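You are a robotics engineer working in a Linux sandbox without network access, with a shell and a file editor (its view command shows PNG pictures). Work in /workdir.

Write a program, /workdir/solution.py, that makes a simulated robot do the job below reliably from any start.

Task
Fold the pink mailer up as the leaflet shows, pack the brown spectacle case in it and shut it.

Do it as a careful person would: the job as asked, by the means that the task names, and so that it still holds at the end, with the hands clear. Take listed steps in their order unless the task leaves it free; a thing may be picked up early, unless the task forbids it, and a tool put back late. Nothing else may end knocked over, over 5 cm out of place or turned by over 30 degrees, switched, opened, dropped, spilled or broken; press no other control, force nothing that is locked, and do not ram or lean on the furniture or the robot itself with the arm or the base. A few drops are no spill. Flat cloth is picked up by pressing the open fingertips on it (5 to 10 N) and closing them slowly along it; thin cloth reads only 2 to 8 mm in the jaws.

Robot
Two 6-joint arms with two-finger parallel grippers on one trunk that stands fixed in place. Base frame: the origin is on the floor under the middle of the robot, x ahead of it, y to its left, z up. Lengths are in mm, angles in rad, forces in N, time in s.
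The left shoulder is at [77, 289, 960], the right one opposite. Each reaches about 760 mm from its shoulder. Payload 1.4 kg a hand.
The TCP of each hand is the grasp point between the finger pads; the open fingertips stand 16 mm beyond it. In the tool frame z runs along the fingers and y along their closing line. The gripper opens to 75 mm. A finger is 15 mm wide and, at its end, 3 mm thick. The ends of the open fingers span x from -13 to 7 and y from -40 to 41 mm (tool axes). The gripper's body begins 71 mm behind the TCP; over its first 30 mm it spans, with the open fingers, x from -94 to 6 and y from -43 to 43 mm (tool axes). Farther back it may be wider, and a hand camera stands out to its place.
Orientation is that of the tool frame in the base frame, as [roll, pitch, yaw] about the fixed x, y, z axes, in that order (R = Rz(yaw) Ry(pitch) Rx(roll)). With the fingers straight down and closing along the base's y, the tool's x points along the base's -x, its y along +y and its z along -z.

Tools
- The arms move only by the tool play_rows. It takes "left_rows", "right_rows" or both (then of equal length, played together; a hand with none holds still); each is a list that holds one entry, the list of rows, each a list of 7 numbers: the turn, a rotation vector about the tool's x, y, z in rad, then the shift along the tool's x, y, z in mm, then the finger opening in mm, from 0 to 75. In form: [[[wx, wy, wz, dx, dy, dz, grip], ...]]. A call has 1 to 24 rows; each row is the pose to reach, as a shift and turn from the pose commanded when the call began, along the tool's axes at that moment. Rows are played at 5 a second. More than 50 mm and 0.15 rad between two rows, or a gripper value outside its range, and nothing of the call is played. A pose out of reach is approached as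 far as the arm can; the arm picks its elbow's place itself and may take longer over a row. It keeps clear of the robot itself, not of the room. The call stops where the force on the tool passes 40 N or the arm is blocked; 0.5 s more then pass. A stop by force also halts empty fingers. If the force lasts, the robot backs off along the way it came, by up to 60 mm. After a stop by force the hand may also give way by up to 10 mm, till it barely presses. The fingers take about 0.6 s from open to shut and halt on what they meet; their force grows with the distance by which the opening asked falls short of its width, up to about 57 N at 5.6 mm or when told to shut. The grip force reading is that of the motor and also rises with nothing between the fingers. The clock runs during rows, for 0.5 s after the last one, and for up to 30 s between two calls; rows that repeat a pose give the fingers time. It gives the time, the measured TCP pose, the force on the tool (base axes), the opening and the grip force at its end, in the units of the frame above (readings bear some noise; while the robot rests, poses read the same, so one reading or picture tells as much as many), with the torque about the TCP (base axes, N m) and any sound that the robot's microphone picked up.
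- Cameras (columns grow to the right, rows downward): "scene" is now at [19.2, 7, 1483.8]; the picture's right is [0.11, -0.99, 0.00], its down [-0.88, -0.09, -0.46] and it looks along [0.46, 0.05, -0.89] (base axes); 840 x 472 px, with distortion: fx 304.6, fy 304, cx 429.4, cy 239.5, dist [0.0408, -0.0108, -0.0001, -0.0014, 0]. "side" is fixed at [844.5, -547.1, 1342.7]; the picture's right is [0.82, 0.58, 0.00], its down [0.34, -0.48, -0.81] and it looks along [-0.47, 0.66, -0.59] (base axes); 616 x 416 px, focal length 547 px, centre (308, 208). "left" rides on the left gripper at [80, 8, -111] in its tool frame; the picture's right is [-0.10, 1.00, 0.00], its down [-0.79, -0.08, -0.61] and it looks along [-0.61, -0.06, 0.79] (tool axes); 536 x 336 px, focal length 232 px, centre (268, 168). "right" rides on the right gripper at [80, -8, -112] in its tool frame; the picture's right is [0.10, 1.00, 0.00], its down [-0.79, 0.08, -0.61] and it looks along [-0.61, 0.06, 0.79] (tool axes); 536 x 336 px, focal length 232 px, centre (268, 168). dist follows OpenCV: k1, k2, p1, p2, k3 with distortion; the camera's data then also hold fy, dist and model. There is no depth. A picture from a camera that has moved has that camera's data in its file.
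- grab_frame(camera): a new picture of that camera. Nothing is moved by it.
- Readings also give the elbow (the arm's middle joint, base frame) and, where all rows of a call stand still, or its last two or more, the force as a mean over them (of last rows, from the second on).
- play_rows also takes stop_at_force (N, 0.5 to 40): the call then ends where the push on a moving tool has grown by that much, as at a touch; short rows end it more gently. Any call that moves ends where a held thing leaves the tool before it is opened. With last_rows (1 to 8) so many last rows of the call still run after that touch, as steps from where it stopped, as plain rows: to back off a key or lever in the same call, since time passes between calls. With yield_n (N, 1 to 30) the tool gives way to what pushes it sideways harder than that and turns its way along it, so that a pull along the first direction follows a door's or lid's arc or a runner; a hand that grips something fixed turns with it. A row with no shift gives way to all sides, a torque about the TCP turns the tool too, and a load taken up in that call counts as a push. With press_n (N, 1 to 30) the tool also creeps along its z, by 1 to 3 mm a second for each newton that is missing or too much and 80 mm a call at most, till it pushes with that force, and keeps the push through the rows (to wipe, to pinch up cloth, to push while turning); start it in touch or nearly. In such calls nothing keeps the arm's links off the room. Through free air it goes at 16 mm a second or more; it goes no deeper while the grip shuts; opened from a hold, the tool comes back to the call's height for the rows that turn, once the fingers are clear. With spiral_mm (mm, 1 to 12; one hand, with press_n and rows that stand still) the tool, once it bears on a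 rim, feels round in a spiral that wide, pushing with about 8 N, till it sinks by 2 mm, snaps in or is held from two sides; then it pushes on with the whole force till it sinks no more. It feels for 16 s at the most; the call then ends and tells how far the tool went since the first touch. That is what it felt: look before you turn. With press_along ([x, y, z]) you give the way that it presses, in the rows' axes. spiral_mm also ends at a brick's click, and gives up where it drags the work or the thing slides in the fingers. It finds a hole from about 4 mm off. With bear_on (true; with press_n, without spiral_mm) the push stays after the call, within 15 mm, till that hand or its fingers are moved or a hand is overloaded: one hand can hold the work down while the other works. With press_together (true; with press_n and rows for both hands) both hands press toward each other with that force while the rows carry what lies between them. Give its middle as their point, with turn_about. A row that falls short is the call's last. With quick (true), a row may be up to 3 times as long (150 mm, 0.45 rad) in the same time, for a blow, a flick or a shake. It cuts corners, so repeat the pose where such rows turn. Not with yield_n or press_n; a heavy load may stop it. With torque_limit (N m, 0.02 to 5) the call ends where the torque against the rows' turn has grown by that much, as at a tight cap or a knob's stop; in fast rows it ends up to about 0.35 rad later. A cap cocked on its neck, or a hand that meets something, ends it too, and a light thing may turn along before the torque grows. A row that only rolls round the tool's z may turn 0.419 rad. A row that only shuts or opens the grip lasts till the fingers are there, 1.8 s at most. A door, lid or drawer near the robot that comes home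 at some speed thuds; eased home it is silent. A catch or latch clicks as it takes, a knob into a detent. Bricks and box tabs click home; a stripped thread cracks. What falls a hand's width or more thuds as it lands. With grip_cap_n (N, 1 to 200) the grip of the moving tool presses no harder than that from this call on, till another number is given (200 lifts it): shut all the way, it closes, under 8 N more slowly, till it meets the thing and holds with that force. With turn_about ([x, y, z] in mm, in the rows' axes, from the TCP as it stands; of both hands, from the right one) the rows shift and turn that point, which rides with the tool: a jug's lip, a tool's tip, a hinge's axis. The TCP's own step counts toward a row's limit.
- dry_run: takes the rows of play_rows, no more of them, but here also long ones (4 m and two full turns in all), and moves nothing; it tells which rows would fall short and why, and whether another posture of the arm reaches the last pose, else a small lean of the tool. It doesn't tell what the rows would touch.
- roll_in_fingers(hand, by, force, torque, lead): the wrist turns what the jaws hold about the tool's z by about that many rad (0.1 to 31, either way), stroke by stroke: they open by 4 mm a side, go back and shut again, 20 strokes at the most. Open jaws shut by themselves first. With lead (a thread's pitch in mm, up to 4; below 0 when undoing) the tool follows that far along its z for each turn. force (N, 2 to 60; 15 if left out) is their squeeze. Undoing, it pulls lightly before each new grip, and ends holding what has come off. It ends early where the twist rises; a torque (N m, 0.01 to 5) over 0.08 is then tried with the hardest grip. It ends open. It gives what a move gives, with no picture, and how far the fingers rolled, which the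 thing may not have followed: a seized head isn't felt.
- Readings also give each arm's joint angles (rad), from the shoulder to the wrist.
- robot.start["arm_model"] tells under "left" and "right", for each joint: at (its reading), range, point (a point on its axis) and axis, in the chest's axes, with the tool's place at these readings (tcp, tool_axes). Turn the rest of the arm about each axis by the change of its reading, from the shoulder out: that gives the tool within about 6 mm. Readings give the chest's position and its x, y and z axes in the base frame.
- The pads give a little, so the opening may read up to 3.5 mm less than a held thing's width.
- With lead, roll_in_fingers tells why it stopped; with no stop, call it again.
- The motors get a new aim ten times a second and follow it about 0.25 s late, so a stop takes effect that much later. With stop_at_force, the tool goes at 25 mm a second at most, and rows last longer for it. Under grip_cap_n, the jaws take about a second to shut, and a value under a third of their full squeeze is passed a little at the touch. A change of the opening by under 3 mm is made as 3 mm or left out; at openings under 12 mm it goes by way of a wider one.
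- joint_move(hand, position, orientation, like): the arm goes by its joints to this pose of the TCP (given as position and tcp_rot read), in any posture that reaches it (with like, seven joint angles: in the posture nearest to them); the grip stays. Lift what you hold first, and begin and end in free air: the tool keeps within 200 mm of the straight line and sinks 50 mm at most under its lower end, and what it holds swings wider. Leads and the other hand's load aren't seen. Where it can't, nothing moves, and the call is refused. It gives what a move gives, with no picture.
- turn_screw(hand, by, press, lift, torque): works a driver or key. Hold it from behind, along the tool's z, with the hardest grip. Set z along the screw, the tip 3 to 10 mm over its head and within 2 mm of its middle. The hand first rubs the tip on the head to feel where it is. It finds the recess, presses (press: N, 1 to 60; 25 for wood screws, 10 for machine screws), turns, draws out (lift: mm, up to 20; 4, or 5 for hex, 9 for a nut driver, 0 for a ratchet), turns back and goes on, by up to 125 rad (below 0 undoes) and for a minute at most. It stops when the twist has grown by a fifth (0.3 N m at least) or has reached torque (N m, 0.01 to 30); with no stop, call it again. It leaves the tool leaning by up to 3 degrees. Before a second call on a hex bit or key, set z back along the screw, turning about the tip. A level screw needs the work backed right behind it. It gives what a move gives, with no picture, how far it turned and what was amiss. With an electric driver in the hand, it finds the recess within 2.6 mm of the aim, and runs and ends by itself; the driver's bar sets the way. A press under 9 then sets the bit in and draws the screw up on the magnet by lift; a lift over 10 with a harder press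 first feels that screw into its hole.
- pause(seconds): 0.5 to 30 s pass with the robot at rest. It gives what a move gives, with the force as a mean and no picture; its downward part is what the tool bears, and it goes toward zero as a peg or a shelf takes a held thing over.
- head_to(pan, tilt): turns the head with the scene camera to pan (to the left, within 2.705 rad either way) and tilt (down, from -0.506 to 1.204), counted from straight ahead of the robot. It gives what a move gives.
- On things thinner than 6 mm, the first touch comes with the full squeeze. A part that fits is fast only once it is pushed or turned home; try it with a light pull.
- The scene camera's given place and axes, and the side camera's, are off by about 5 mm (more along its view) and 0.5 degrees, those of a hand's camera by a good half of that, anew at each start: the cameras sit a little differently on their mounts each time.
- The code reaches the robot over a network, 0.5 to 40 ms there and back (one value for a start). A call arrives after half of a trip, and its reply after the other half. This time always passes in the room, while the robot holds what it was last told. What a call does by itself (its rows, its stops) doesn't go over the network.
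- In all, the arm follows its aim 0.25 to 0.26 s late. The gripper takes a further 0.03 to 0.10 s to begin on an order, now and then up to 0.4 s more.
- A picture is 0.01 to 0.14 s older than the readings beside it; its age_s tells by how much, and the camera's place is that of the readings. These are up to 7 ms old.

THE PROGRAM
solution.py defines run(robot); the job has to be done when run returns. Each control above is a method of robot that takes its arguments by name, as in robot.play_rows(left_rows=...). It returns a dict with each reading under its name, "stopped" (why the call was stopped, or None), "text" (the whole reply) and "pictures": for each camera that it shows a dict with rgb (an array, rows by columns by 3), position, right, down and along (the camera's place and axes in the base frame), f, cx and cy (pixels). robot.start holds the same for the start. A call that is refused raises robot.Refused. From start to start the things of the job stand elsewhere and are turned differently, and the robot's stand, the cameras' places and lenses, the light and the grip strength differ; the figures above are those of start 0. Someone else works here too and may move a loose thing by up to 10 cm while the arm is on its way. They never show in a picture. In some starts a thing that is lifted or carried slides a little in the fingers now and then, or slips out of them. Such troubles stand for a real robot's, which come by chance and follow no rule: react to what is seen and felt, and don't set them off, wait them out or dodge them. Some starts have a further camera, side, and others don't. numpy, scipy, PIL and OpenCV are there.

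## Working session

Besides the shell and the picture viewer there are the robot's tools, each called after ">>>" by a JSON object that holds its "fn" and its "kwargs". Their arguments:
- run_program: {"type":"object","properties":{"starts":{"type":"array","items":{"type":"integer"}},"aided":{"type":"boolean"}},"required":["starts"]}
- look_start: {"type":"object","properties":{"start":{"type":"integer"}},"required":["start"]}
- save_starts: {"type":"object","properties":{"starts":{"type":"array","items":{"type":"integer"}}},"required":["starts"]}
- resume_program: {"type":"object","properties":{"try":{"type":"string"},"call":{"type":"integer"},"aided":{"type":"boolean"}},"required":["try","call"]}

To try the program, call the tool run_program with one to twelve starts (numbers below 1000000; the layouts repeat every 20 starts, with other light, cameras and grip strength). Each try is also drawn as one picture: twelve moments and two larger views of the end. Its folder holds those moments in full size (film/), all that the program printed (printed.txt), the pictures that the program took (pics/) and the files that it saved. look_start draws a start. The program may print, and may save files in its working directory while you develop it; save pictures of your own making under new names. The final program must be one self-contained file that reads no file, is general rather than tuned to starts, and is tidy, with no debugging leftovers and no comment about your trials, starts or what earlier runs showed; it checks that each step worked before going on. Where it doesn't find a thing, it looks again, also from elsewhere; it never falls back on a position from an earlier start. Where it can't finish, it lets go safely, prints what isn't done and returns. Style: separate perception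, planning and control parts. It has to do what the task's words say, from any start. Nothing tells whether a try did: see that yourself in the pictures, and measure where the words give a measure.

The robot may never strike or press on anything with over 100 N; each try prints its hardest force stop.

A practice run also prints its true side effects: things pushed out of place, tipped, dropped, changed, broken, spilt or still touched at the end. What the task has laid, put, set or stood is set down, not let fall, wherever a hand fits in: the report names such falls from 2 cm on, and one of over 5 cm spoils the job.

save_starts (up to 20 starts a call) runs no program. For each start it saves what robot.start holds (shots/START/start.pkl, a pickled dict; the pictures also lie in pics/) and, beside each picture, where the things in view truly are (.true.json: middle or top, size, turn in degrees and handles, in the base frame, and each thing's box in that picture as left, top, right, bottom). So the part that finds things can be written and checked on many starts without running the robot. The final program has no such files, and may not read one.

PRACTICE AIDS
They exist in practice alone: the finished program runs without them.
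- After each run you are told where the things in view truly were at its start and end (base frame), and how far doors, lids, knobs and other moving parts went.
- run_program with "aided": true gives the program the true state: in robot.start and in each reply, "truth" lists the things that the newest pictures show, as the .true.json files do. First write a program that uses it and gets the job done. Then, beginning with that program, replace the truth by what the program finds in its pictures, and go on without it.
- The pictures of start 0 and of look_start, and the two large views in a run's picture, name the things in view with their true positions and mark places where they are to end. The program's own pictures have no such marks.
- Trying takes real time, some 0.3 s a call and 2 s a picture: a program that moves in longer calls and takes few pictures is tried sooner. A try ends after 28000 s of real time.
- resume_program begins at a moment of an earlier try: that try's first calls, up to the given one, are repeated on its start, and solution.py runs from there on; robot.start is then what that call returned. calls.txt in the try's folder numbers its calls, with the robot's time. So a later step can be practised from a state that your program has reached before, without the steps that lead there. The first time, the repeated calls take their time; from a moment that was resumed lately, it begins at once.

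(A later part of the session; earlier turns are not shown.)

```bash
cd /workdir/src; wc -l *.py; cat p1_maths.py p2_model.py
```

```text
    78 chk.py
   110 dbg.py
    10 dbg_run.py
    54 dry.py
     2 lib.py
    87 p1_maths.py
   130 p2_model.py
    92 p3_arm.py
   305 p4_vision.py
   228 p5_control.py
   592 p6_plan.py
   151 p7_job.py
   419 p8_steps.py
    61 p9_main.py
     1 x_a.py
     4 x_b.py
    24 x_cal.py
  2348 total
"""Fold a roll-end mailer, pack a spectacle case in it and shut it, with two arms.

Lengths are in mm, forces in N; angles are in degrees, but for the joints (rad).
The mailer's frame has its origin on the table under the middle of the base,
x toward the mailer's right, y toward its lid and z up.
"""
import re
from collections import Counter
from itertools import product

import cv2
import numpy as np
from scipy.ndimage import binary_fill_holes, distance_transform_edt, map_coordinates
from scipy.optimize import least_squares
from scipy.spatial.transform import Rotation

# ------------------------------------------------------------------ maths

X, Y, Z = np.eye(3)


def unit(v):
    v = np.asarray(v, float)
    return v / np.linalg.norm(v)


def cos(degrees):
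    return np.cos(np.radians(degrees))


def sin(degrees):
    return np.sin(np.radians(degrees))


def rotation(vector):
    """The matrix of a rotation vector in rad."""
    return cv2.Rodrigues(np.asarray(vector, float))[0]


def turn(axis, degrees):
    return rotation(np.asarray(axis) * np.radians(degrees))


def rotation_vector(matrix):
    return Rotation.from_matrix(matrix).as_rotvec()


def pose(matrix, position):
    result = np.eye(4)
    result[:3, :3], result[:3, 3] = matrix, position
    return result


def inverse(frame):
    return pose(frame[:3, :3].T, -frame[:3, :3].T @ frame[:3, 3])


def apply(frame, points):
    return np.asarray(points, float) @ frame[:3, :3].T + frame[:3, 3]


def nudge(change):
    """The pose for a turn (three values in degrees) and a shift (three values)."""
    return pose(rotation(np.radians(change[:3])), change[3:6])


def difference(a, b):
    """The nudge that leads from pose a to pose b."""
    step = inverse(a) @ b
    return np.r_[np.degrees(rotation_vector(step[:3, :3])), step[:3, 3]]


def between(a, b, share):
    return a @ nudge(difference(a, b) * share)


def bearing(vector):
    return np.degrees(np.arctan2(vector[1], vector[0]))


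def heading(frame):
    return bearing(frame[:3, 0])


def wrap(degrees):
    return (degrees + 180) % 360 - 180


# ------------------------------------------------------------------ the mailer

TABLE_Z = 740.0
BOARD = 2.8


def on_table(x, y, yaw):
    return pose(turn(Z, yaw), [x, y, TABLE_Z])


def blank_panels():
    """name: (parent, a point on the crease, way out from the crease, outline), all flat."""
    def mirrored(half):
        return half + [(-x, y) for x, y in half[::-1]]

    notch = [(10 * sin(a), -108 + 10 * cos(a)) for a in (15, 40, 65, 90)]
    tuck = [(84, 217.5), (84, 242), (82, 251), (77, 257.5), (70, 261.5), (62, 262.5)]
    ear = [(95, 58.5), (146, 59), (149, 62), (149, 90), (137, 98), (124, 104), (95, 106.5)]
    wing = [(87.5, 110.5), (100, 115), (111, 124), (124, 142), (130.5, 159), (130.5, 196),
            (87.5, 211)]
    panels = {
        "base": (None, 0 * X, 0 * X, mirrored([(98, -56.5), (98, 56.5)])),
        "front": ("base", -56.5 * Y, -Y, mirrored(notch + [(95, -108), (95, -56.5)])),
        "back": ("base", 56.5 * Y, Y, mirrored([(95, 56.5), (95, 107.5)])),
        "lid": ("back", 107.5 * Y, Y, mirrored([(87.5, 107.5), (87.5, 217.5)])),
        "tuck": ("lid", 217.5 * Y, Y, mirrored(tuck)),
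    }
    for side, s in (("left", -1), ("right", 1)):
        def add(name, parent, x, outline, t=1):
            outline = [(s * a, t * b) for a, b in outline][::s * t]
            panels[f"{side} {name}"] = (parent, s * x * X, s * X, outline)

        add("outer", "base", 98, [(98, -56.5), (149.5, -56.5), (149.5, 56.5), (98, 56.5)])
        add("top", f"{side} outer", 149.5, [(149.5, -55), (156.5, -54), (156.5, 54), (149.5, 55)])
        add("inner", f"{side} top", 156.5,
            [(156.5, -54), (206.5, -51.5), (206.5, 51.5), (156.5, 54)])
        add("front ear", "front", 95, ear, -1)
        add("back ear", "back", 95, ear)
        add("wing", "lid", 87.5, wing)
    return panels


PANELS = blank_panels()
NAMES = list(PANELS)
CASE = np.array([150, 52, 32.0])
BLANK_REACH = 280


def panel_poses(angles):
    """Takes each panel's flat coordinates (z from mid-board) into the mailer's frame."""
    poses = {"base": pose(np.eye(3), Z * BOARD / 2)}
    for name, (parent, crease, out, _) in PANELS.items():
        if parent:
            fold = turn((out[1], -out[0], 0), angles.get(name, 0))
            poses[name] = poses[parent] @ pose(fold, crease - fold @ crease)
    return np.array(list(poses.values()))


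def crease_lines(poses):
    """A point on each panel's crease and the axis that it folds about, in the poses' frame."""
    points = np.array([apply(p, panel[1]) for p, panel in zip(poses, PANELS.values())])
    axes = np.array([p[:3, :3] @ np.cross(panel[2], Z) for p, panel in zip(poses, PANELS.values())])
    return points, axes


def carries(name, other):
    """Whether folding the first panel moves the other one."""
    return other is not None and (other == name or carries(name, PANELS[other][0]))


CARRIES = np.array([[carries(name, other) for other in NAMES] for name in NAMES])


def crease_moment(name, angle, rest):
    """About what it takes (N mm) to hold a crease at an angle; it keeps a set past 9 degrees."""
    stiffness = 5.5 if name in ("front", "back") else 4.5 if name in ("lid", "tuck") else 1.2
    return stiffness * (angle - max(rest, 0.545 * (angle - 9)))


def is_closed(angles, side):
    return angles[f"{side} outer"] > 70 and angles[f"{side} top"] + angles[f"{side} inner"] > 165


def blank_map():
    """The flat blank at 2 px a mm, each panel drawn with its index, -1 around it."""
    labels = np.full((4 * BLANK_REACH,) * 2, -1, np.int32)
    for index, panel in enumerate(PANELS.values()):
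        corners = np.round((np.array(panel[3]) + BLANK_REACH) * 2).astype(np.int32)
        cv2.fillPoly(labels, [corners], index)
    return labels


def blank_edges():
    """Points along every panel's outline: panel index, place and outward normal."""
    indices, points, normals = [], [], []
    for index, panel in enumerate(PANELS.values()):
        corners = np.c_[panel[3], np.zeros(len(panel[3]))]
        for a, b in zip(corners, np.roll(corners, -1, 0)):
            count = max(1, int(np.linalg.norm(b - a) / 4))
            for share in (np.arange(count) + 0.5) / count:
                indices.append(index)
                points.append(a + (b - a) * share)
                normals.append(unit(np.cross(b - a, Z)))
    return np.array(indices), np.array(points), np.array(normals)


BLANK_MAP = blank_map()
EDGE_PANEL, EDGE_POINT, EDGE_NORMAL = blank_edges()


def panel_at(points):
    """The panel index at flat coordinates, -1 off the blank."""
    cells = np.clip(np.round((points[..., :2] + BLANK_REACH) * 2), 0, len(BLANK_MAP) - 1)
    cells = cells.astype(int)
    return BLANK_MAP[cells[..., 1], cells[..., 0]]


def first_hit(poses, eye, points):
    """For sight lines from the eye through the points: the first panel met, or -1."""
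    nearest, hit = np.full(len(points), np.inf), np.full(len(points), -1)
    for index, frame in enumerate(poses):
        local = inverse(frame)
        start = apply(local, eye)
        way = apply(local, points) - start
        depth = (np.sign(start[2]) * BOARD / 2 - start[2]) / np.where(way[:, 2] == 0, 1e-9, way[:, 2])
        met = (depth > 0) & (depth < nearest) & (panel_at(start + way * depth[:, None]) == index)
        nearest[met], hit[met] = depth[met], index
    return hit
```

```bash
cd /workdir/src; cat p6_plan.py
```

```text
# ------------------------------------------------------------------ planning


def stance(camera, lean_x=0.0, lean_y=0.0):
    """A hand pointing down, its camera toward that bearing, its wrist leant toward x and y."""
    return rotation(np.radians([-lean_y, lean_x, 0])) @ turn(Z, camera) @ np.diag([1.0, -1, -1])


def at(matrix, place, point=TIP, opening=0.0, **push):
    """The way that brings a point of the hand to a place."""
    return Way(pose(matrix, np.asarray(place, float) - matrix @ point), opening, point, **push)


def pad(matrix, toward, opening=OPEN):
    """The inner edge of the fingertip that lies in that direction."""
    return TIP + Y * np.sign(matrix[:, 1] @ toward) * opening / 2


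HAND_HULL = np.vstack([finger_corners(1, OPEN), finger_corners(-1, OPEN), PALM, CAMERA_BODY])
INWARD = unit([1, 1, 0])


def is_clear(arm, joints, floor, depth):
    """Whether hand and wrist are above a height, off the robot's body and not too far in."""
    tool, axles, _ = arm.chain(joints)
    points = np.vstack([apply(tool, HAND_HULL), axles[3:] - [40, 0, 40]])
    return (points[:, 2].min() > floor and (points @ INWARD).max() < depth
            and not ((points[:, 0] < 215) & (points[:, 2] < 875)).any()
            and np.linalg.norm(points[:, :2], axis=1).min() > 190
            and (joints > arm.limits[0] + 0.05).all() and (joints < arm.limits[1] - 0.05).all())


def rest_joints(arm):
    s = SIDES[arm.side]
    return arm.solve(pose(stance(180 - 20 * s), [270, 370 * s, 980]), arm.home)[0]


def survey_joints(arm, frame, count=8):
    """Postures as unlike as may be, one after another, from which the hand sees the blank."""
    random, depth = np.random.default_rng(0), frame[:3, 3] @ INWARD + 200
    start, options = rest_joints(arm), []
    for _ in range(600):
        target = apply(frame, [random.uniform(-60, 60), random.uniform(-30, 70), 0])
        home = bearing(arm.points[1] - target)
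        toward, lean = home + random.uniform(-120, 120), random.uniform(0, 45)
        matrix = stance(home + random.uniform(-100, 100), lean * cos(toward), lean * sin(toward))
        camera = pose(matrix, [0, 0, 0]) @ arm.mount
        place = target - camera[:3, 2] * random.uniform(250, 340) - camera[:3, 3]
        if camera[2, 2] < -0.6:
            joints, miss = arm.solve(pose(matrix, place), start)
            if miss < 1 and 0.5 < joints[2] < 2.7 and is_clear(arm, joints, TABLE_Z + 80, depth):
                options.append(joints)
        if len(options) == 60:
            break
    chosen = [np.median(options, 0)]
    while len(chosen) <= count:
        chosen.append(max(options, key=lambda a: min(np.linalg.norm(a - b) for b in chosen)))
    route, left = [start], chosen[1:]
    while left:
        route.append(left.pop(np.argmin([np.linalg.norm(a - route[-1]) for a in left])))
    return route[1:]


def lookout_joints(arm, target, toward, distance=420):
    """The posture in which the hand's camera looks at the target from that bearing."""
    matrix = stance(toward)
    camera = pose(matrix, [0, 0, 0]) @ arm.mount
    for rise in np.arange(0, 41, 10):
        tilt = turn(np.cross(Z, matrix[:, 0]), rise)
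        place = target - tilt @ (camera[:3, 2] * distance + camera[:3, 3])
        joints, miss = arm.solve(pose(tilt @ matrix, place), arm.home)
        if miss < 1 and joints[2] > 0.4:
            break
    return joints


def work_frame(table):
    """Where on the table the mailer is folded: between the arms, its lid away from them."""
    footing = [(98, -56, 0), (0, -108, 0), (200, 0, 0)]
    for y in range(-20, 200, 5):
        frame = on_table(425, y, -70)
        if least_margin(table, apply(frame, footing)) > 20:
            return frame
    raise Trouble("there is no room on the table to fold the mailer")


def can_reach(arm, tools):
    joints = arm.home
    for tool in tools:
        joints, miss = arm.solve(tool, joints)
        if miss > 1 or joints[2] < 0.3:
            return False
    return True


def hovering(way):
    return way.raised(30).backed(35)


def easiest(arm, case, options, scales, way_for):
    """The way for the smallest options that the arm reaches, in the case's frame, or None."""
    for option in sorted(product(*options), key=lambda option: np.linalg.norm(np.divide(option, scales))):
        way = way_for(*option)
        if can_reach(arm, [case @ stage.tool for stage in (hovering(way), way.raised(30), way)]):
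            return way
    return None


def case_grasp(arm, case):
    """The jaws across the case, the wrist leaning toward its nearer end."""
    end, flank = np.sign(apply(inverse(case), arm.points[1])[:2])

    def way_for(lean, tilt, along):
        matrix = turn(X, -flank * tilt) @ stance(90 - 90 * end, end * lean)
        return at(matrix, [end * along, 0, 5 + 40 * sin(tilt) + max(lean - 33, 0) / 2], opening=OPEN)

    return easiest(arm, case, ((0, 15, 30, 40, 47), (0, 6, 12), (0, 20, 40, 55)), (25, 8, 22), way_for)


def case_hook(arm, case):
    """Both fingertips behind a case that lies too far off and broadside to be grasped."""
    end, flank = np.sign(apply(inverse(case), arm.points[1])[:2])

    def way_for(lean, skew, along):
        toward = flank * (90 - skew * end)
        return at(stance(toward, lean * cos(toward), lean * sin(toward)),
                  [end * along, -flank * (42 + 37 * sin(skew)), 18], TIP_EDGE, OPEN)

    return easiest(arm, case, ((30, 40, 45, 50), (0, 15, 30), (0, 20, 40)), (25, 15, 20), way_for)


def case_frame(arm, place, grasp):
    """The case at a place, with the end by which it's grasped toward the arm's shoulder."""
    return on_table(*place[:2], bearing(arm.points[1] - place) + 180 * (grasp.tool[0, 0] < 0))


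def seat_way(held):
    """Sets the held case down on the base, the wrist leaning to the right and away from the lid."""
    level = max((pose(turn(Z, yaw), Z * BOARD) @ held.tool for yaw in (0, 180)), key=lambda tool: tool[0, 0])
    tilt = 10 - np.degrees(np.arcsin(level[1, 2]))
    return at(turn(X, tilt) @ level[:3, :3], apply(level, TIP) + Z * 12 * abs(sin(tilt)))


def pressing(arm, place, **push):
    """A shut hand on a place near the table, leaning toward its shoulder as far as it must."""
    home = arm.points[1] - place
    lean, toward = np.clip((np.linalg.norm(home[:2]) - 430) / 3.8, 0, 50), bearing(home)
    return at(stance(toward, lean * cos(toward), lean * sin(toward)), place, **push)


def drag_tracks(arms, table, frame, goal):
    """For each hand, the track of a spot on the blank by which it's slid toward the goal."""
    spots = np.array(list(product(range(-190, 191, 20), range(-90, 251, 20), [BOARD])))
    rim = 18 * np.array([(cos(a), sin(a), 0) for a in range(0, 360, 45)])
    spots = spots[(panel_at(spots[:, None] + rim) >= 0).all(1)]
    for share in (1, 0.6, 0.3):
        tracks = np.stack([apply(between(frame, goal, part), spots)
                           for part in np.linspace(0, share, 9)], 1)
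        usable = np.array([t[:, 0].min() > 315 and least_margin(table, t) > 25 for t in tracks])
        reach = [np.linalg.norm(tracks - arm.points[1], axis=2).max(1) for arm in arms.values()]
        strain = [np.where(usable & (r < 635), np.maximum(r, 520), np.inf) for r in reach]
        apart = tracks[:, None] - tracks[None]
        span = np.linalg.norm(apart[:, :, 0], axis=-1)
        cost = np.where((span > 200) & (apart[..., 1].min(-1) > 150),
                        strain[0][:, None] + strain[1] - span / 3, np.inf)
        if np.isfinite(cost.min()):
            return dict(zip(arms, tracks[list(np.unravel_index(cost.argmin(), cost.shape))]))
    raise Trouble("the blank is out of the hands' reach")


def drag_ways(arm, track, press):
    """The ways of a hand that comes down on a spot, and of one that slides it along a track."""
    down, length = -Z * press, np.linalg.norm(track[-1] - track[0])
    drive = (track[-1] - track[0]) / max(length, 10)
    return ([pressing(arm, track[0] + Z * 50), pressing(arm, track[0] + Z * 4),
             pressing(arm, track[0], force=down)],
            [pressing(arm, place, force=down + 0.5 * press * drive, drive=drive)
             for place in [*track, track[-1]]])


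def lift_landing(crease, out, width, camera, lean):
    """Open fingers astride a flap: one comes down just inside its crease, one beyond its edge.

    The wrist leans along the crease, toward the camera's side.
    """
    matrix = turn(np.cross(out, Z), -4.5) @ stance(camera, lean * cos(camera), lean * sin(camera))
    inset = min(20, OPEN - 3 - width)
    opening = min(width + inset + 5, OPEN)
    way = at(matrix, np.array([*crease, BOARD]) - out * inset, pad(matrix, -out, opening), opening)
    return [way.raised(80), way.raised(12), way.raised(4), way.pushing(-Z * 15)]


def lift_way(landed, out, tilt, press=21):
    """The hand pivots on the inner fingertip, so that the outer one takes the flap's edge up."""
    return at(turn(np.cross(out, Z), tilt) @ landed.tool[:3, :3], landed.place(), landed.point,
              landed.opening, force=-Z * press)


def flap_lift_ways():
    """Jaws outside the left flap and over it, then with the blank tilted a lot and a little."""
    outside, under = (astride("left", out, 7, 30, 45, 2) for out in (220, 194))
    return [outside, under] + [at(turn(X, -tilt) @ under.tool[:3, :3], [-out, 0, height], under.point)
                               for tilt, out, height in ((6, 190, 110), (4, 197, 50))]


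def front_pinch_ways():
    """Jaws that slide over the lifted front wall and shut on it, bending it up."""
    matrix = turn(X, 40) @ stance(0, 30)
    return [at(matrix, [28, y, z], pad(matrix, -Y, opening), opening) for y, z, opening in
            ((-91, 6, 62), (-90, 6, 45), (-89, 7, 30), (-80, 13, 15), (-68, 22, 0))]


def through(keys, step=16):
    """Rows of numbers filled in between, so that the first one changes by a step at most."""
    keys = np.array(keys, float)
    rows = [keys[0]]
    for a, b in zip(keys, keys[1:]):
        count = max(1, int(np.ceil(abs(b[0] - a[0]) / step)))
        rows += [a + (b - a) * (k + 1) / count for k in range(count)]
    return rows


def folding(rests, folds, panel, spot, matrix, point=TIP, opening=0.0, stay=0.0):
    """The way that holds creases at the given angles by pushing on a spot of a panel's outside.

    stay is a further force toward the crease, which keeps the finger on and the mailer down.
    """
    poses = panel_poses({**rests, **folds})
    frame, (creases, axes) = poses[NAMES.index(panel)], crease_lines(poses)
    place = apply(frame, [*spot, -BOARD / 2])
    levers = [np.cross(axes[j], place - creases[j]) for j in map(NAMES.index, folds)]
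    moments = [crease_moment(name, angle, rests.get(name, 0)) for name, angle in folds.items()]
    force = np.linalg.lstsq(levers, moments, rcond=None)[0] - frame[:3, :3] @ PANELS[panel][2] * stay
    return at(matrix, place, point, opening, force=force, drive=frame[:3, 2])


def rolling(rests, folds, panel, edge, matrix, opening, stay=0.0, depth=13, back=False):
    """A finger that takes a panel along by its edge and rolls over that onto its face.

    It reaches past the edge by the depth, and pushes with the pad of the outer finger
    or else with the back of the inner one.
    """
    out, frame = PANELS[panel][2], panel_poses({**rests, **folds})[NAMES.index(panel)]
    facing = Y * np.sign(matrix[:, 1] @ -out)
    tip = TIP + facing * (opening / 2 + 2.5 if back else -opening / 2)
    shank = tip + depth * (0.27 * back * facing - Z)
    if matrix @ (tip - shank) @ frame[:3, 2] > 0:
        return folding(rests, folds, panel, edge - out[:2] * depth, matrix, tip, opening, stay)
    askew = 1 - (matrix @ facing @ frame[:3, 2]) ** 2
    return folding(rests, folds, panel, edge, matrix, shank, opening, stay + 2.5 * askew ** 0.5)


def holding(place, force, *lean):
    """A shut hand that comes down on the base to keep it from sliding."""
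    way = at(stance(*lean), [*place, BOARD])
    above = way.backed(90)
    return [above.shifted(-Y * max(above.place()[1] + 30, 0)), way.raised(14), way.raised(4),
            way.pushing(-Z * force)]


def blend(angle, marks, *stances):
    """The stance that lies among those given as the angle does among their marks."""
    return stance(*(np.interp(angle, marks, values) for values in zip(*stances)))


def scoop_ways(rests, angles):
    """Open jaws reach over the lid's left rim, and the lower one takes it up."""
    def way(angle):
        matrix = blend(angle, [15, 88], (270, -62, -10), (235, -69, -20))
        return folding(rests, {"back": angle}, "back", (-82, 128), matrix, pad(matrix, -Z), OPEN)

    return [way(angle) for angle in angles]


def braced(hold, ways):
    """The ways of a holding hand that takes up the sideways push of the other one."""
    return [hold.pushing(-0.7 * way.force * [1, 1, 0]) for way in ways]


def back_wall_ways(rests, angles):
    def way(angle):
        matrix = blend(angle, [45, 100, 135, 160], (278, -55, -6), (268, -52, 14), (268, -46, 14), (268, -24, 8))
        spot = [np.interp(angle, [70, 120], ends) for ends in ([-77, -68], [126, 110])]
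        return folding(rests, {"back": angle}, "back", spot, matrix)

    return [way(angle) for angle in angles]


def squaring_ways(rests):
    """The left hand comes in behind the back wall and pushes it upright."""
    ways = [folding(rests, {"back": angle}, "back", (-77, 100), blend(angle, [60, 95], (285, -44, 13), (280, -44, 8)),
                    TIP_EDGE) for angle in np.linspace(rests["back"] - 8, 96, 5)]
    behind = ways[0].shifted([0, 8, 0])
    return [behind.shifted([-85, -55, 65]), behind.shifted([-58, -4, 12]), behind], ways


def front_grasp(side):
    return at(flanking(side, 23), [-33 * SIDES[side], -56.5, 30], opening=36)


def front_wall_ways(rests, angles):
    def way(angle):
        matrix = blend(angle, [60, 110], (23, 39, -25), (23, 39, -45))
        return rolling(rests, {"front": angle}, "front", np.array([62, -108.0]), matrix, 20, 1)

    return [way(angle) for angle in angles]


def finger_edges(side, opening):
    """Points along the four long edges of one finger."""
    corners = finger_corners(side, opening).reshape(-1, 4, 3)
    return np.vstack([np.linspace(a, b, 6).reshape(-1, 3) for a, b in zip(corners[:3], corners[1:])])


def nudging(rests, folds, panel, spot, matrix, finger=0, opening=0):
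    """Shut fingers, or the one given, push on a panel's outside with whichever part leads.

    The spot is where the tip lies over the panel.
    """
    index = NAMES.index(panel)
    points = np.vstack([finger_edges(side, opening) for side in ([finger] if finger else (1, -1))])
    axes = panel_poses({**rests, **folds})[index, :3, :3]
    flat = (points - TIP - Y * finger * opening / 2) @ matrix.T @ axes + [*spot, 0]
    lead = np.where(panel_at(flat) == index, flat[:, 2], -np.inf).argmax()
    return folding(rests, folds, panel, flat[lead, :2], matrix, points[lead], opening)


def ear_way(rests, ear, angle, matrix):
    spot = [np.interp(angle, [70, 130], ends) for ends in ([138, 135], [69, 76])]
    return nudging(rests, {ear: angle}, ear, np.sign(PANELS[ear][3][0]) * spot, matrix)


EAR_STANCES = {"left back ear": ((248, -46, -5), (273, -39, -23), (276, -8, -38)),
               "left front ear": ((318, -30, -6), (268, -38, -13), (210, -40, -3)),
               "right back ear": ((224, 35, -23), (228, 42, -22), (236, 12, -40)),
               "right front ear": ((232, 31, -12), (275, 40, -14), (305, 47, -3))}
EAR_HOLDS = {"right": ((78, 0), 14, -5, 36, -4), "left": ((-65, -3), 14, 186, -20, 0)}


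def ear_ways(rests, ear, angles):
    return [ear_way(rests, ear, angle, blend(angle, [20, 70, 158], *EAR_STANCES[ear])) for angle in angles]


WALL_HOLDS = {"left": ((-42, -6), 17, 270, -10, -23), "right": ((32, -12), 17, 268, 8, -24)}


def astride(side, out, height, opening, lean, tilt=30):
    """Jaws astride a side flap, placed by the tip of the outer finger and leaning outward."""
    s = -SIDES[side]
    matrix = turn(Y, lean * s) @ stance(270, 0, -tilt)
    return at(matrix, [out * s, 0, height], pad(matrix, X * s, opening), opening)


def roll_grasp(side):
    return astride(side, 112, 24, 36, 0, 40)


def on_outer_wall(angle, radius):
    """How far out and how high a place on a side wall's outer face lies."""
    return (98 + radius * cos(angle) + BOARD / 2 * sin(angle),
            BOARD / 2 + radius * sin(angle) - BOARD / 2 * cos(angle))


def sheathing(side, push, *row):
    deeper, lift = turn(Y, -row[3] * SIDES[side]) @ -Z, turn(Y, -row[3] * SIDES[side]) @ X * SIDES[side]
    return astride(side, *row).pushing(push * (deeper + 0.7 * lift), deeper)


def sheathe_ways(side):
    """Open jaws slide over the lifted side flap as far as its top crease, raising it a little."""
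    return [sheathing(side, *row) for row in ((0, 220, 7, 36, 42, 5), (1, 196, 7, 36, 42, 5), (3, 172, 6, 34, 42, 8),
                                              (2, 162, 11, 30, 40, 14), (3, 153, 19, 27, 35, 21), (3, 145, 26, 24, 30, 27))]


def clamp_ways(side, radius):
    """The jaws close on the flap, their tips that far from the outer wall's foot."""
    return [sheathing(side, push, *on_outer_wall(34, radius), opening, 27) for push, opening in ((3, 21), (2, 13), (2, 5))]


def crease_ways(side, radius):
    """The shut jaws keep the flap straight while they lay the outer wall down and take it up again."""
    ways = []
    for angle, lean, push in ((26, 14, -2), (17, 2, -3), (8, -9, -4), (3, -18, -6), (15, -14, 0),
                              (35, -12, 1), (52, -12, 2), (64, -12, 2), (50, -4, 0), (34, 8, 0)):
        way = astride(side, *np.add(on_outer_wall(angle, radius), [0, 1]), 3, lean)
        ways.append(way.pushing(turn(Y, angle * SIDES[side]) @ Z * push))
    return ways


def stand_ways(side, angles):
    """With the flap between the wide open jaws, the outer finger stands the outer wall up."""
    inward = [turn(Y, angle * SIDES[side]) @ Z for angle in angles]
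    return [astride(side, *on_outer_wall(angle, 43), OPEN, 45, np.interp(angle, [30, 75], [18, 30]))
            .pushing(2 * way, way) for angle, way in zip(angles, inward)]


def roll_over_ways(side):
    """The outer finger backs the outer wall while the inner one takes the inner wall down."""
    return [astride(side, 100, height, opening, lean).pushing(-Z * press + X * SIDES[side], -Z)
            for height, opening, lean, press in ((47, 58, 46, 0), (46, 48, 34, 1), (43, 45, 18, 2), (37, 42, 7, 3),
                                                 (30, 36, 2, 3), (24, 30, 0, 3), (21, 23, 0, 2))]


def crimp_way(side, lean, squeeze, press):
    """The jaws, shut on the roll, lean inward, so that the inner finger drags the inner wall down."""
    s, depth = -SIDES[side], 30
    opening = (8.4 + depth * sin(lean)) / cos(lean)
    way = astride(side, 99.4, 52, opening, -lean)
    corner = way.point - Z * depth / cos(30)
    return at(way.tool[:3, :3], way.place() - Y * depth * sin(30) / cos(30), corner, force=-Z * press,
              torque=-Y * s * squeeze * (depth + 4) * min(lean / 6, 1))


def flanking(side, lean):
    """A hand that comes in from its own side of the mailer, its jaws astride the lid."""
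    s = -SIDES[side]
    return stance(90 - 90 * s, lean * s)


def flap_grip_ways(rests, side, flap):
    """Open jaws slide over the edge of one of the lid's flaps."""
    s = -SIDES[side]
    spot, lean = ((22 * s, 238), 42) if flap == "tuck" else ((110 * s, 165), 52)
    flat = {**rests, flap: 0, "back": 90, "lid": 0}
    way = at(flanking(side, lean), apply(panel_poses(flat)[NAMES.index(flap)], [*spot, 0]), opening=40)
    return [turned(flat, rests, flap, way.backed(length)) for length in (85, 45, 0)]


def turned(rests, folds, panel, way):
    """The way of a hand that rides on a panel, once creases are folded to new angles."""
    before, after = (panel_poses(angles)[NAMES.index(panel)] for angles in (rests, {**rests, **folds}))
    return Way(after @ inverse(before) @ way.tool, way.opening)


WING_FOLDS = [{"left wing": angle, "right wing": angle} for angle in (20, 36, 53, 70, 86, 42)]
TUCK_FOLDS = [{"tuck": angle} for angle in (20, 34, 48, 62, 76, 37)]


def tuck_ways(rests, angles):
    """The back of the shut fingers takes the bent tuck flap down by its edge."""
    matrix = turn(X, 70) @ flanking("left", 35)
    return [rolling(rests, {"lid": rests["lid"], "tuck": angle}, "tuck", np.array([0, 262.5]), matrix, 0, depth=11, back=True)
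            for angle in angles]


def wing_way(rests, side, angle, swung):
    """One finger takes a wing round; as the hand swings (0 to 1), the other gets behind the lid.

    Unswung, it bears on the wing's edge and so pushes the light mailer only sideways.
    """
    s, wing = -SIDES[side], f"{side} wing"
    matrix = between(pose(turn(Y, 32 * s) @ stance(270, 0, -40), 0), pose(flanking(side, 55), 0), swung)
    radius = np.interp(angle, [30, 80], [31, 28])
    opening = radius * sin(max(angle, 90)) + np.interp(angle, [100, 130], [13, 7])
    way = nudging(rests, {wing: angle}, wing, (s * (87.5 + radius), 168), matrix[:3, :3], s, opening)
    push = -X * s * np.interp(angle - rests[wing], [0, 45], [0, 2.5]) * sin(max(angle, 90))
    return Way(way.tool, opening, way.point, push, -X * s)


def wing_ways(rests, side):
    """The ways by which a hand comes to a bent wing, takes it round to the lid, and lets it go."""
    s = -SIDES[side]
    stages = [*((angle, 0) for angle in np.linspace(rests[f"{side} wing"] - 12, 92, 6)),
              (93, 0.25), (94, 0.5), (95, 0.75), *((angle, 1) for angle in (97, 112, 127, 142, 155, 166))]
    ways = [wing_way(rests, side, *stage) for stage in stages]
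    matrix = ways[-1].tool[:3, :3]
    out = [at(matrix, [x * s, y, 113], pad(matrix, Y, opening), opening)
           for x, y, opening in ((64, 62, 22), (72, 63, 42), (82, 66, 66))]
    return ([ways[0].shifted([40 * s, -20, 40]), ways[0].shifted([12 * s, 0, 0]), ways[0]],
            ways[1:], [*out, out[-1].backed(70)])


def on_lid(folds, x, y):
    """A place on the outside of the lid or its tuck flap."""
    panel = "tuck" if y > PANELS["tuck"][1][1] else "lid"
    return apply(panel_poses({"back": 90, **folds})[NAMES.index(panel)], [x, y, -BOARD / 2])


LID_AJAR = 58


def lid_crease_ways(rests):
    """The right hand takes the lid down, first by its tuck flap, where a push is steep enough not to slide it."""
    keys = [(-5, 0, 252, 25, 25, 0), (6, 8, 251, 24, 28, 0.7), (20, 12, 249, 21, 33, 0.9), (42, 10, 246, 16, 38, 0.9),
            (60, 10, 243, 12, 40, 1), (78, 10, 240, 8, 40, 1)]
    ways = []
    for lid, bent, y, back, lean, force in through(keys, 9):
        if lid > rests["lid"] - 12:
            folds = {"lid": lid, "tuck": rests["tuck"] + bent}
            ways.append(at(turn(X, back) @ flanking("right", lean), on_lid(folds, 10, y), TIP_EDGE,
                           force=turn(X, min(lid + folds["tuck"], 90)) @ -Y * force))
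    return ways


def lid_way(lid, force, radius=56):
    """The left hand bears on the lid."""
    down = turn(X, lid) @ -Y
    return at(flanking("left", 50), on_lid({"lid": lid}, -10, 107.5 + radius), TIP_EDGE,
              force=down * force, drive=down)


def hook_way(lid, force, backing=0.0):
    """One finger of the left hand bears on the lid, and the other one backs the mailer."""
    front, rear = on_lid({"lid": lid}, 10, 161), np.array([10, 58.5, 41])
    opening = np.linalg.norm(rear - front) / cos(16)
    matrix = turn(X, bearing((rear - front)[1:])) @ turn(Z, 16) @ flanking("left", 57)
    down = turn(X, lid) @ -Y
    return at(matrix, front, TIP_EDGE - Y * opening / 2, opening, force=down * force - Y * backing, drive=down)


def tuck_crease_ways(rests):
    """Both hands' ways: the back of the right one's fingers takes the tuck flap in by its edge."""
    lefts, rights = [], []
    for tuck in (*np.linspace(rests["tuck"], 135, 10), 135):
        slope, force = LID_AJAR + tuck, np.interp(tuck - rests["tuck"], [-5, 45], [0, 5.5])
        edge, lean = on_lid({"lid": LID_AJAR, "tuck": tuck}, -8, 262.5), np.interp(slope, [135, 160, 188], [2, 14, 30])
        depth, push = min(12, edge[2] - 60), turn(X, lean - 24) @ Y
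        tip = edge - Z * depth - Y * (2.5 + depth * np.interp(slope, [135, 175], [0.3, -0.1]))
        rights.append(at(turn(X, lean) @ flanking("right", 45), tip, TIP_EDGE, force=push * force, drive=push))
        bearing_down = np.interp(slope, [110, 188], [0.8, 4.5])
        lefts.append(hook_way(LID_AJAR + 2, bearing_down, 0.8 * force - 0.35 * bearing_down))
    return lefts, rights


def tuck_in_ways():
    """Both hands' ways: the right one's tip holds the tuck flap in and rides down with it."""
    lefts, rights = [], []
    for lid, tuck, force in ((58, 55, 0), (58, 68, 1), (58, 81, 2.2), (58, 94, 3.5), (58, 107, 4.5), (58, 120, 5),
                             (58, 124, 5), (63, 124, 5), (68, 124, 5), (73, 122, 4.5), (76, 120, 4)):
        push, matrix = turn(X, min(lid + tuck, 170)) @ -Y, turn(X, 32) @ flanking("right", 35)
        tip = on_lid({"lid": lid, "tuck": tuck}, -8, 244) - push * 2.5 + Y * 1.6 * force
        rights.append(at(matrix, tip, TIP_EDGE, force=turn(X, -20) @ Y * force, drive=push))
        lefts.append(hook_way(lid + 2, 2.5, 0.8 * force - 0.5))
    return lefts, rights


PINCH_RADIUS, PINCH_FOLD, PINCH_LID = 24, 120, 73
PINCH = dict(lean=49, back=-26, x=0, side='left')


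def pinch_stance(lid, slope):
    """The left hand turned along with the lid, its jaws' line sloping by so much across the upright lid."""
    matrix = turn(X, PINCH['back']) @ flanking(PINCH['side'], PINCH['lean'])
    across = turn(X, -slope) @ Z
    return turn(X, lid) @ matrix @ turn(Z, np.degrees(np.arctan(matrix[:, 1] @ across / (matrix[:, 0] @ across))))


def pinch_ways(rests):
    """One fingertip folds the tuck flap down until it's pinched against the other one, behind the lid."""
    lid, ways = rests["lid"], []
    matrix, ahead = pinch_stance(lid, 90 - PINCH_FOLD / 2), turn(X, lid) @ Y
    for tuck in (*np.linspace(rests["tuck"] - 10, PINCH_FOLD, 9), PINCH_FOLD):
        gap = PINCH_RADIUS * sin(tuck) + BOARD / 2 * (1 - cos(tuck)) + np.interp(tuck, [80, 110], [7, 0])
        opening = gap / abs(matrix[:, 1] @ ahead)
        point = pad(matrix, -ahead, opening) - TIP + TIP_EDGE
        ways.append(folding({**rests, "back": 90}, {"lid": lid, "tuck": tuck}, "tuck", (PINCH['x'], 217.5 + PINCH_RADIUS), matrix, point, opening))
    return ways


def carry_ways(rests, pinch):
    """The pinch takes the lid down till the tuck flap's edge is inside the front wall."""
    upright = {"back": 90, "lid": rests["lid"]}
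    ways = []
    for lid in np.linspace(rests["lid"], PINCH_LID, 9)[1:]:
        way, down = turned(upright, {"lid": lid}, "lid", pinch), turn(X, lid) @ -Y
        force = down * crease_moment("lid", lid, rests["lid"]) / 90 - turn(X, lid) @ Z * np.interp(lid, [0, 30, 60], [5, 2, 0.5])
        ways.append(Way(way.tool, way.opening, pinch.point, force, down))
    return ways


def shutting_ways(pinch):
    """The finger on the lid stays and presses it home, while the other one lets the tuck flap go."""
    ways = []
    for lid, turned_back, opening, force in ((PINCH_LID, 10, 4, 1.5), (PINCH_LID + 1, 24, 10, 2), (PINCH_LID + 2, 42, 22, 2.5),
                                             (80, 48, 26, 3.5), (85, 52, 28, 4), (90, 55, 30, 6), (90, 55, 30, 9)):
        matrix, down = pinch_stance(lid - turned_back, 90 - PINCH_FOLD / 2), turn(X, lid) @ -Y
        opening += pinch.opening
        point = pad(matrix, Y, opening) - TIP + TIP_EDGE
        ways.append(at(matrix, on_lid({"lid": lid}, PINCH['x'] + 6, 217.5 - PINCH_RADIUS), point, opening, force=down * force, drive=down))
    return ways


def packing_frame(table):
    """Where on the table the tray is packed and shut: near by, its lid pointing away."""
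    footing = [(70, -35, 0), (-70, -35, 0)]
    for step in range(0, 150, 5):
        x, y = 398 + step / 4, step
        frame = on_table(x, y, bearing([x, y]) * 0.5 - 87)
        if least_margin(table, apply(frame, footing)) > 20:
            return frame
    raise Trouble("there is no room on the table to pack the mailer")
```

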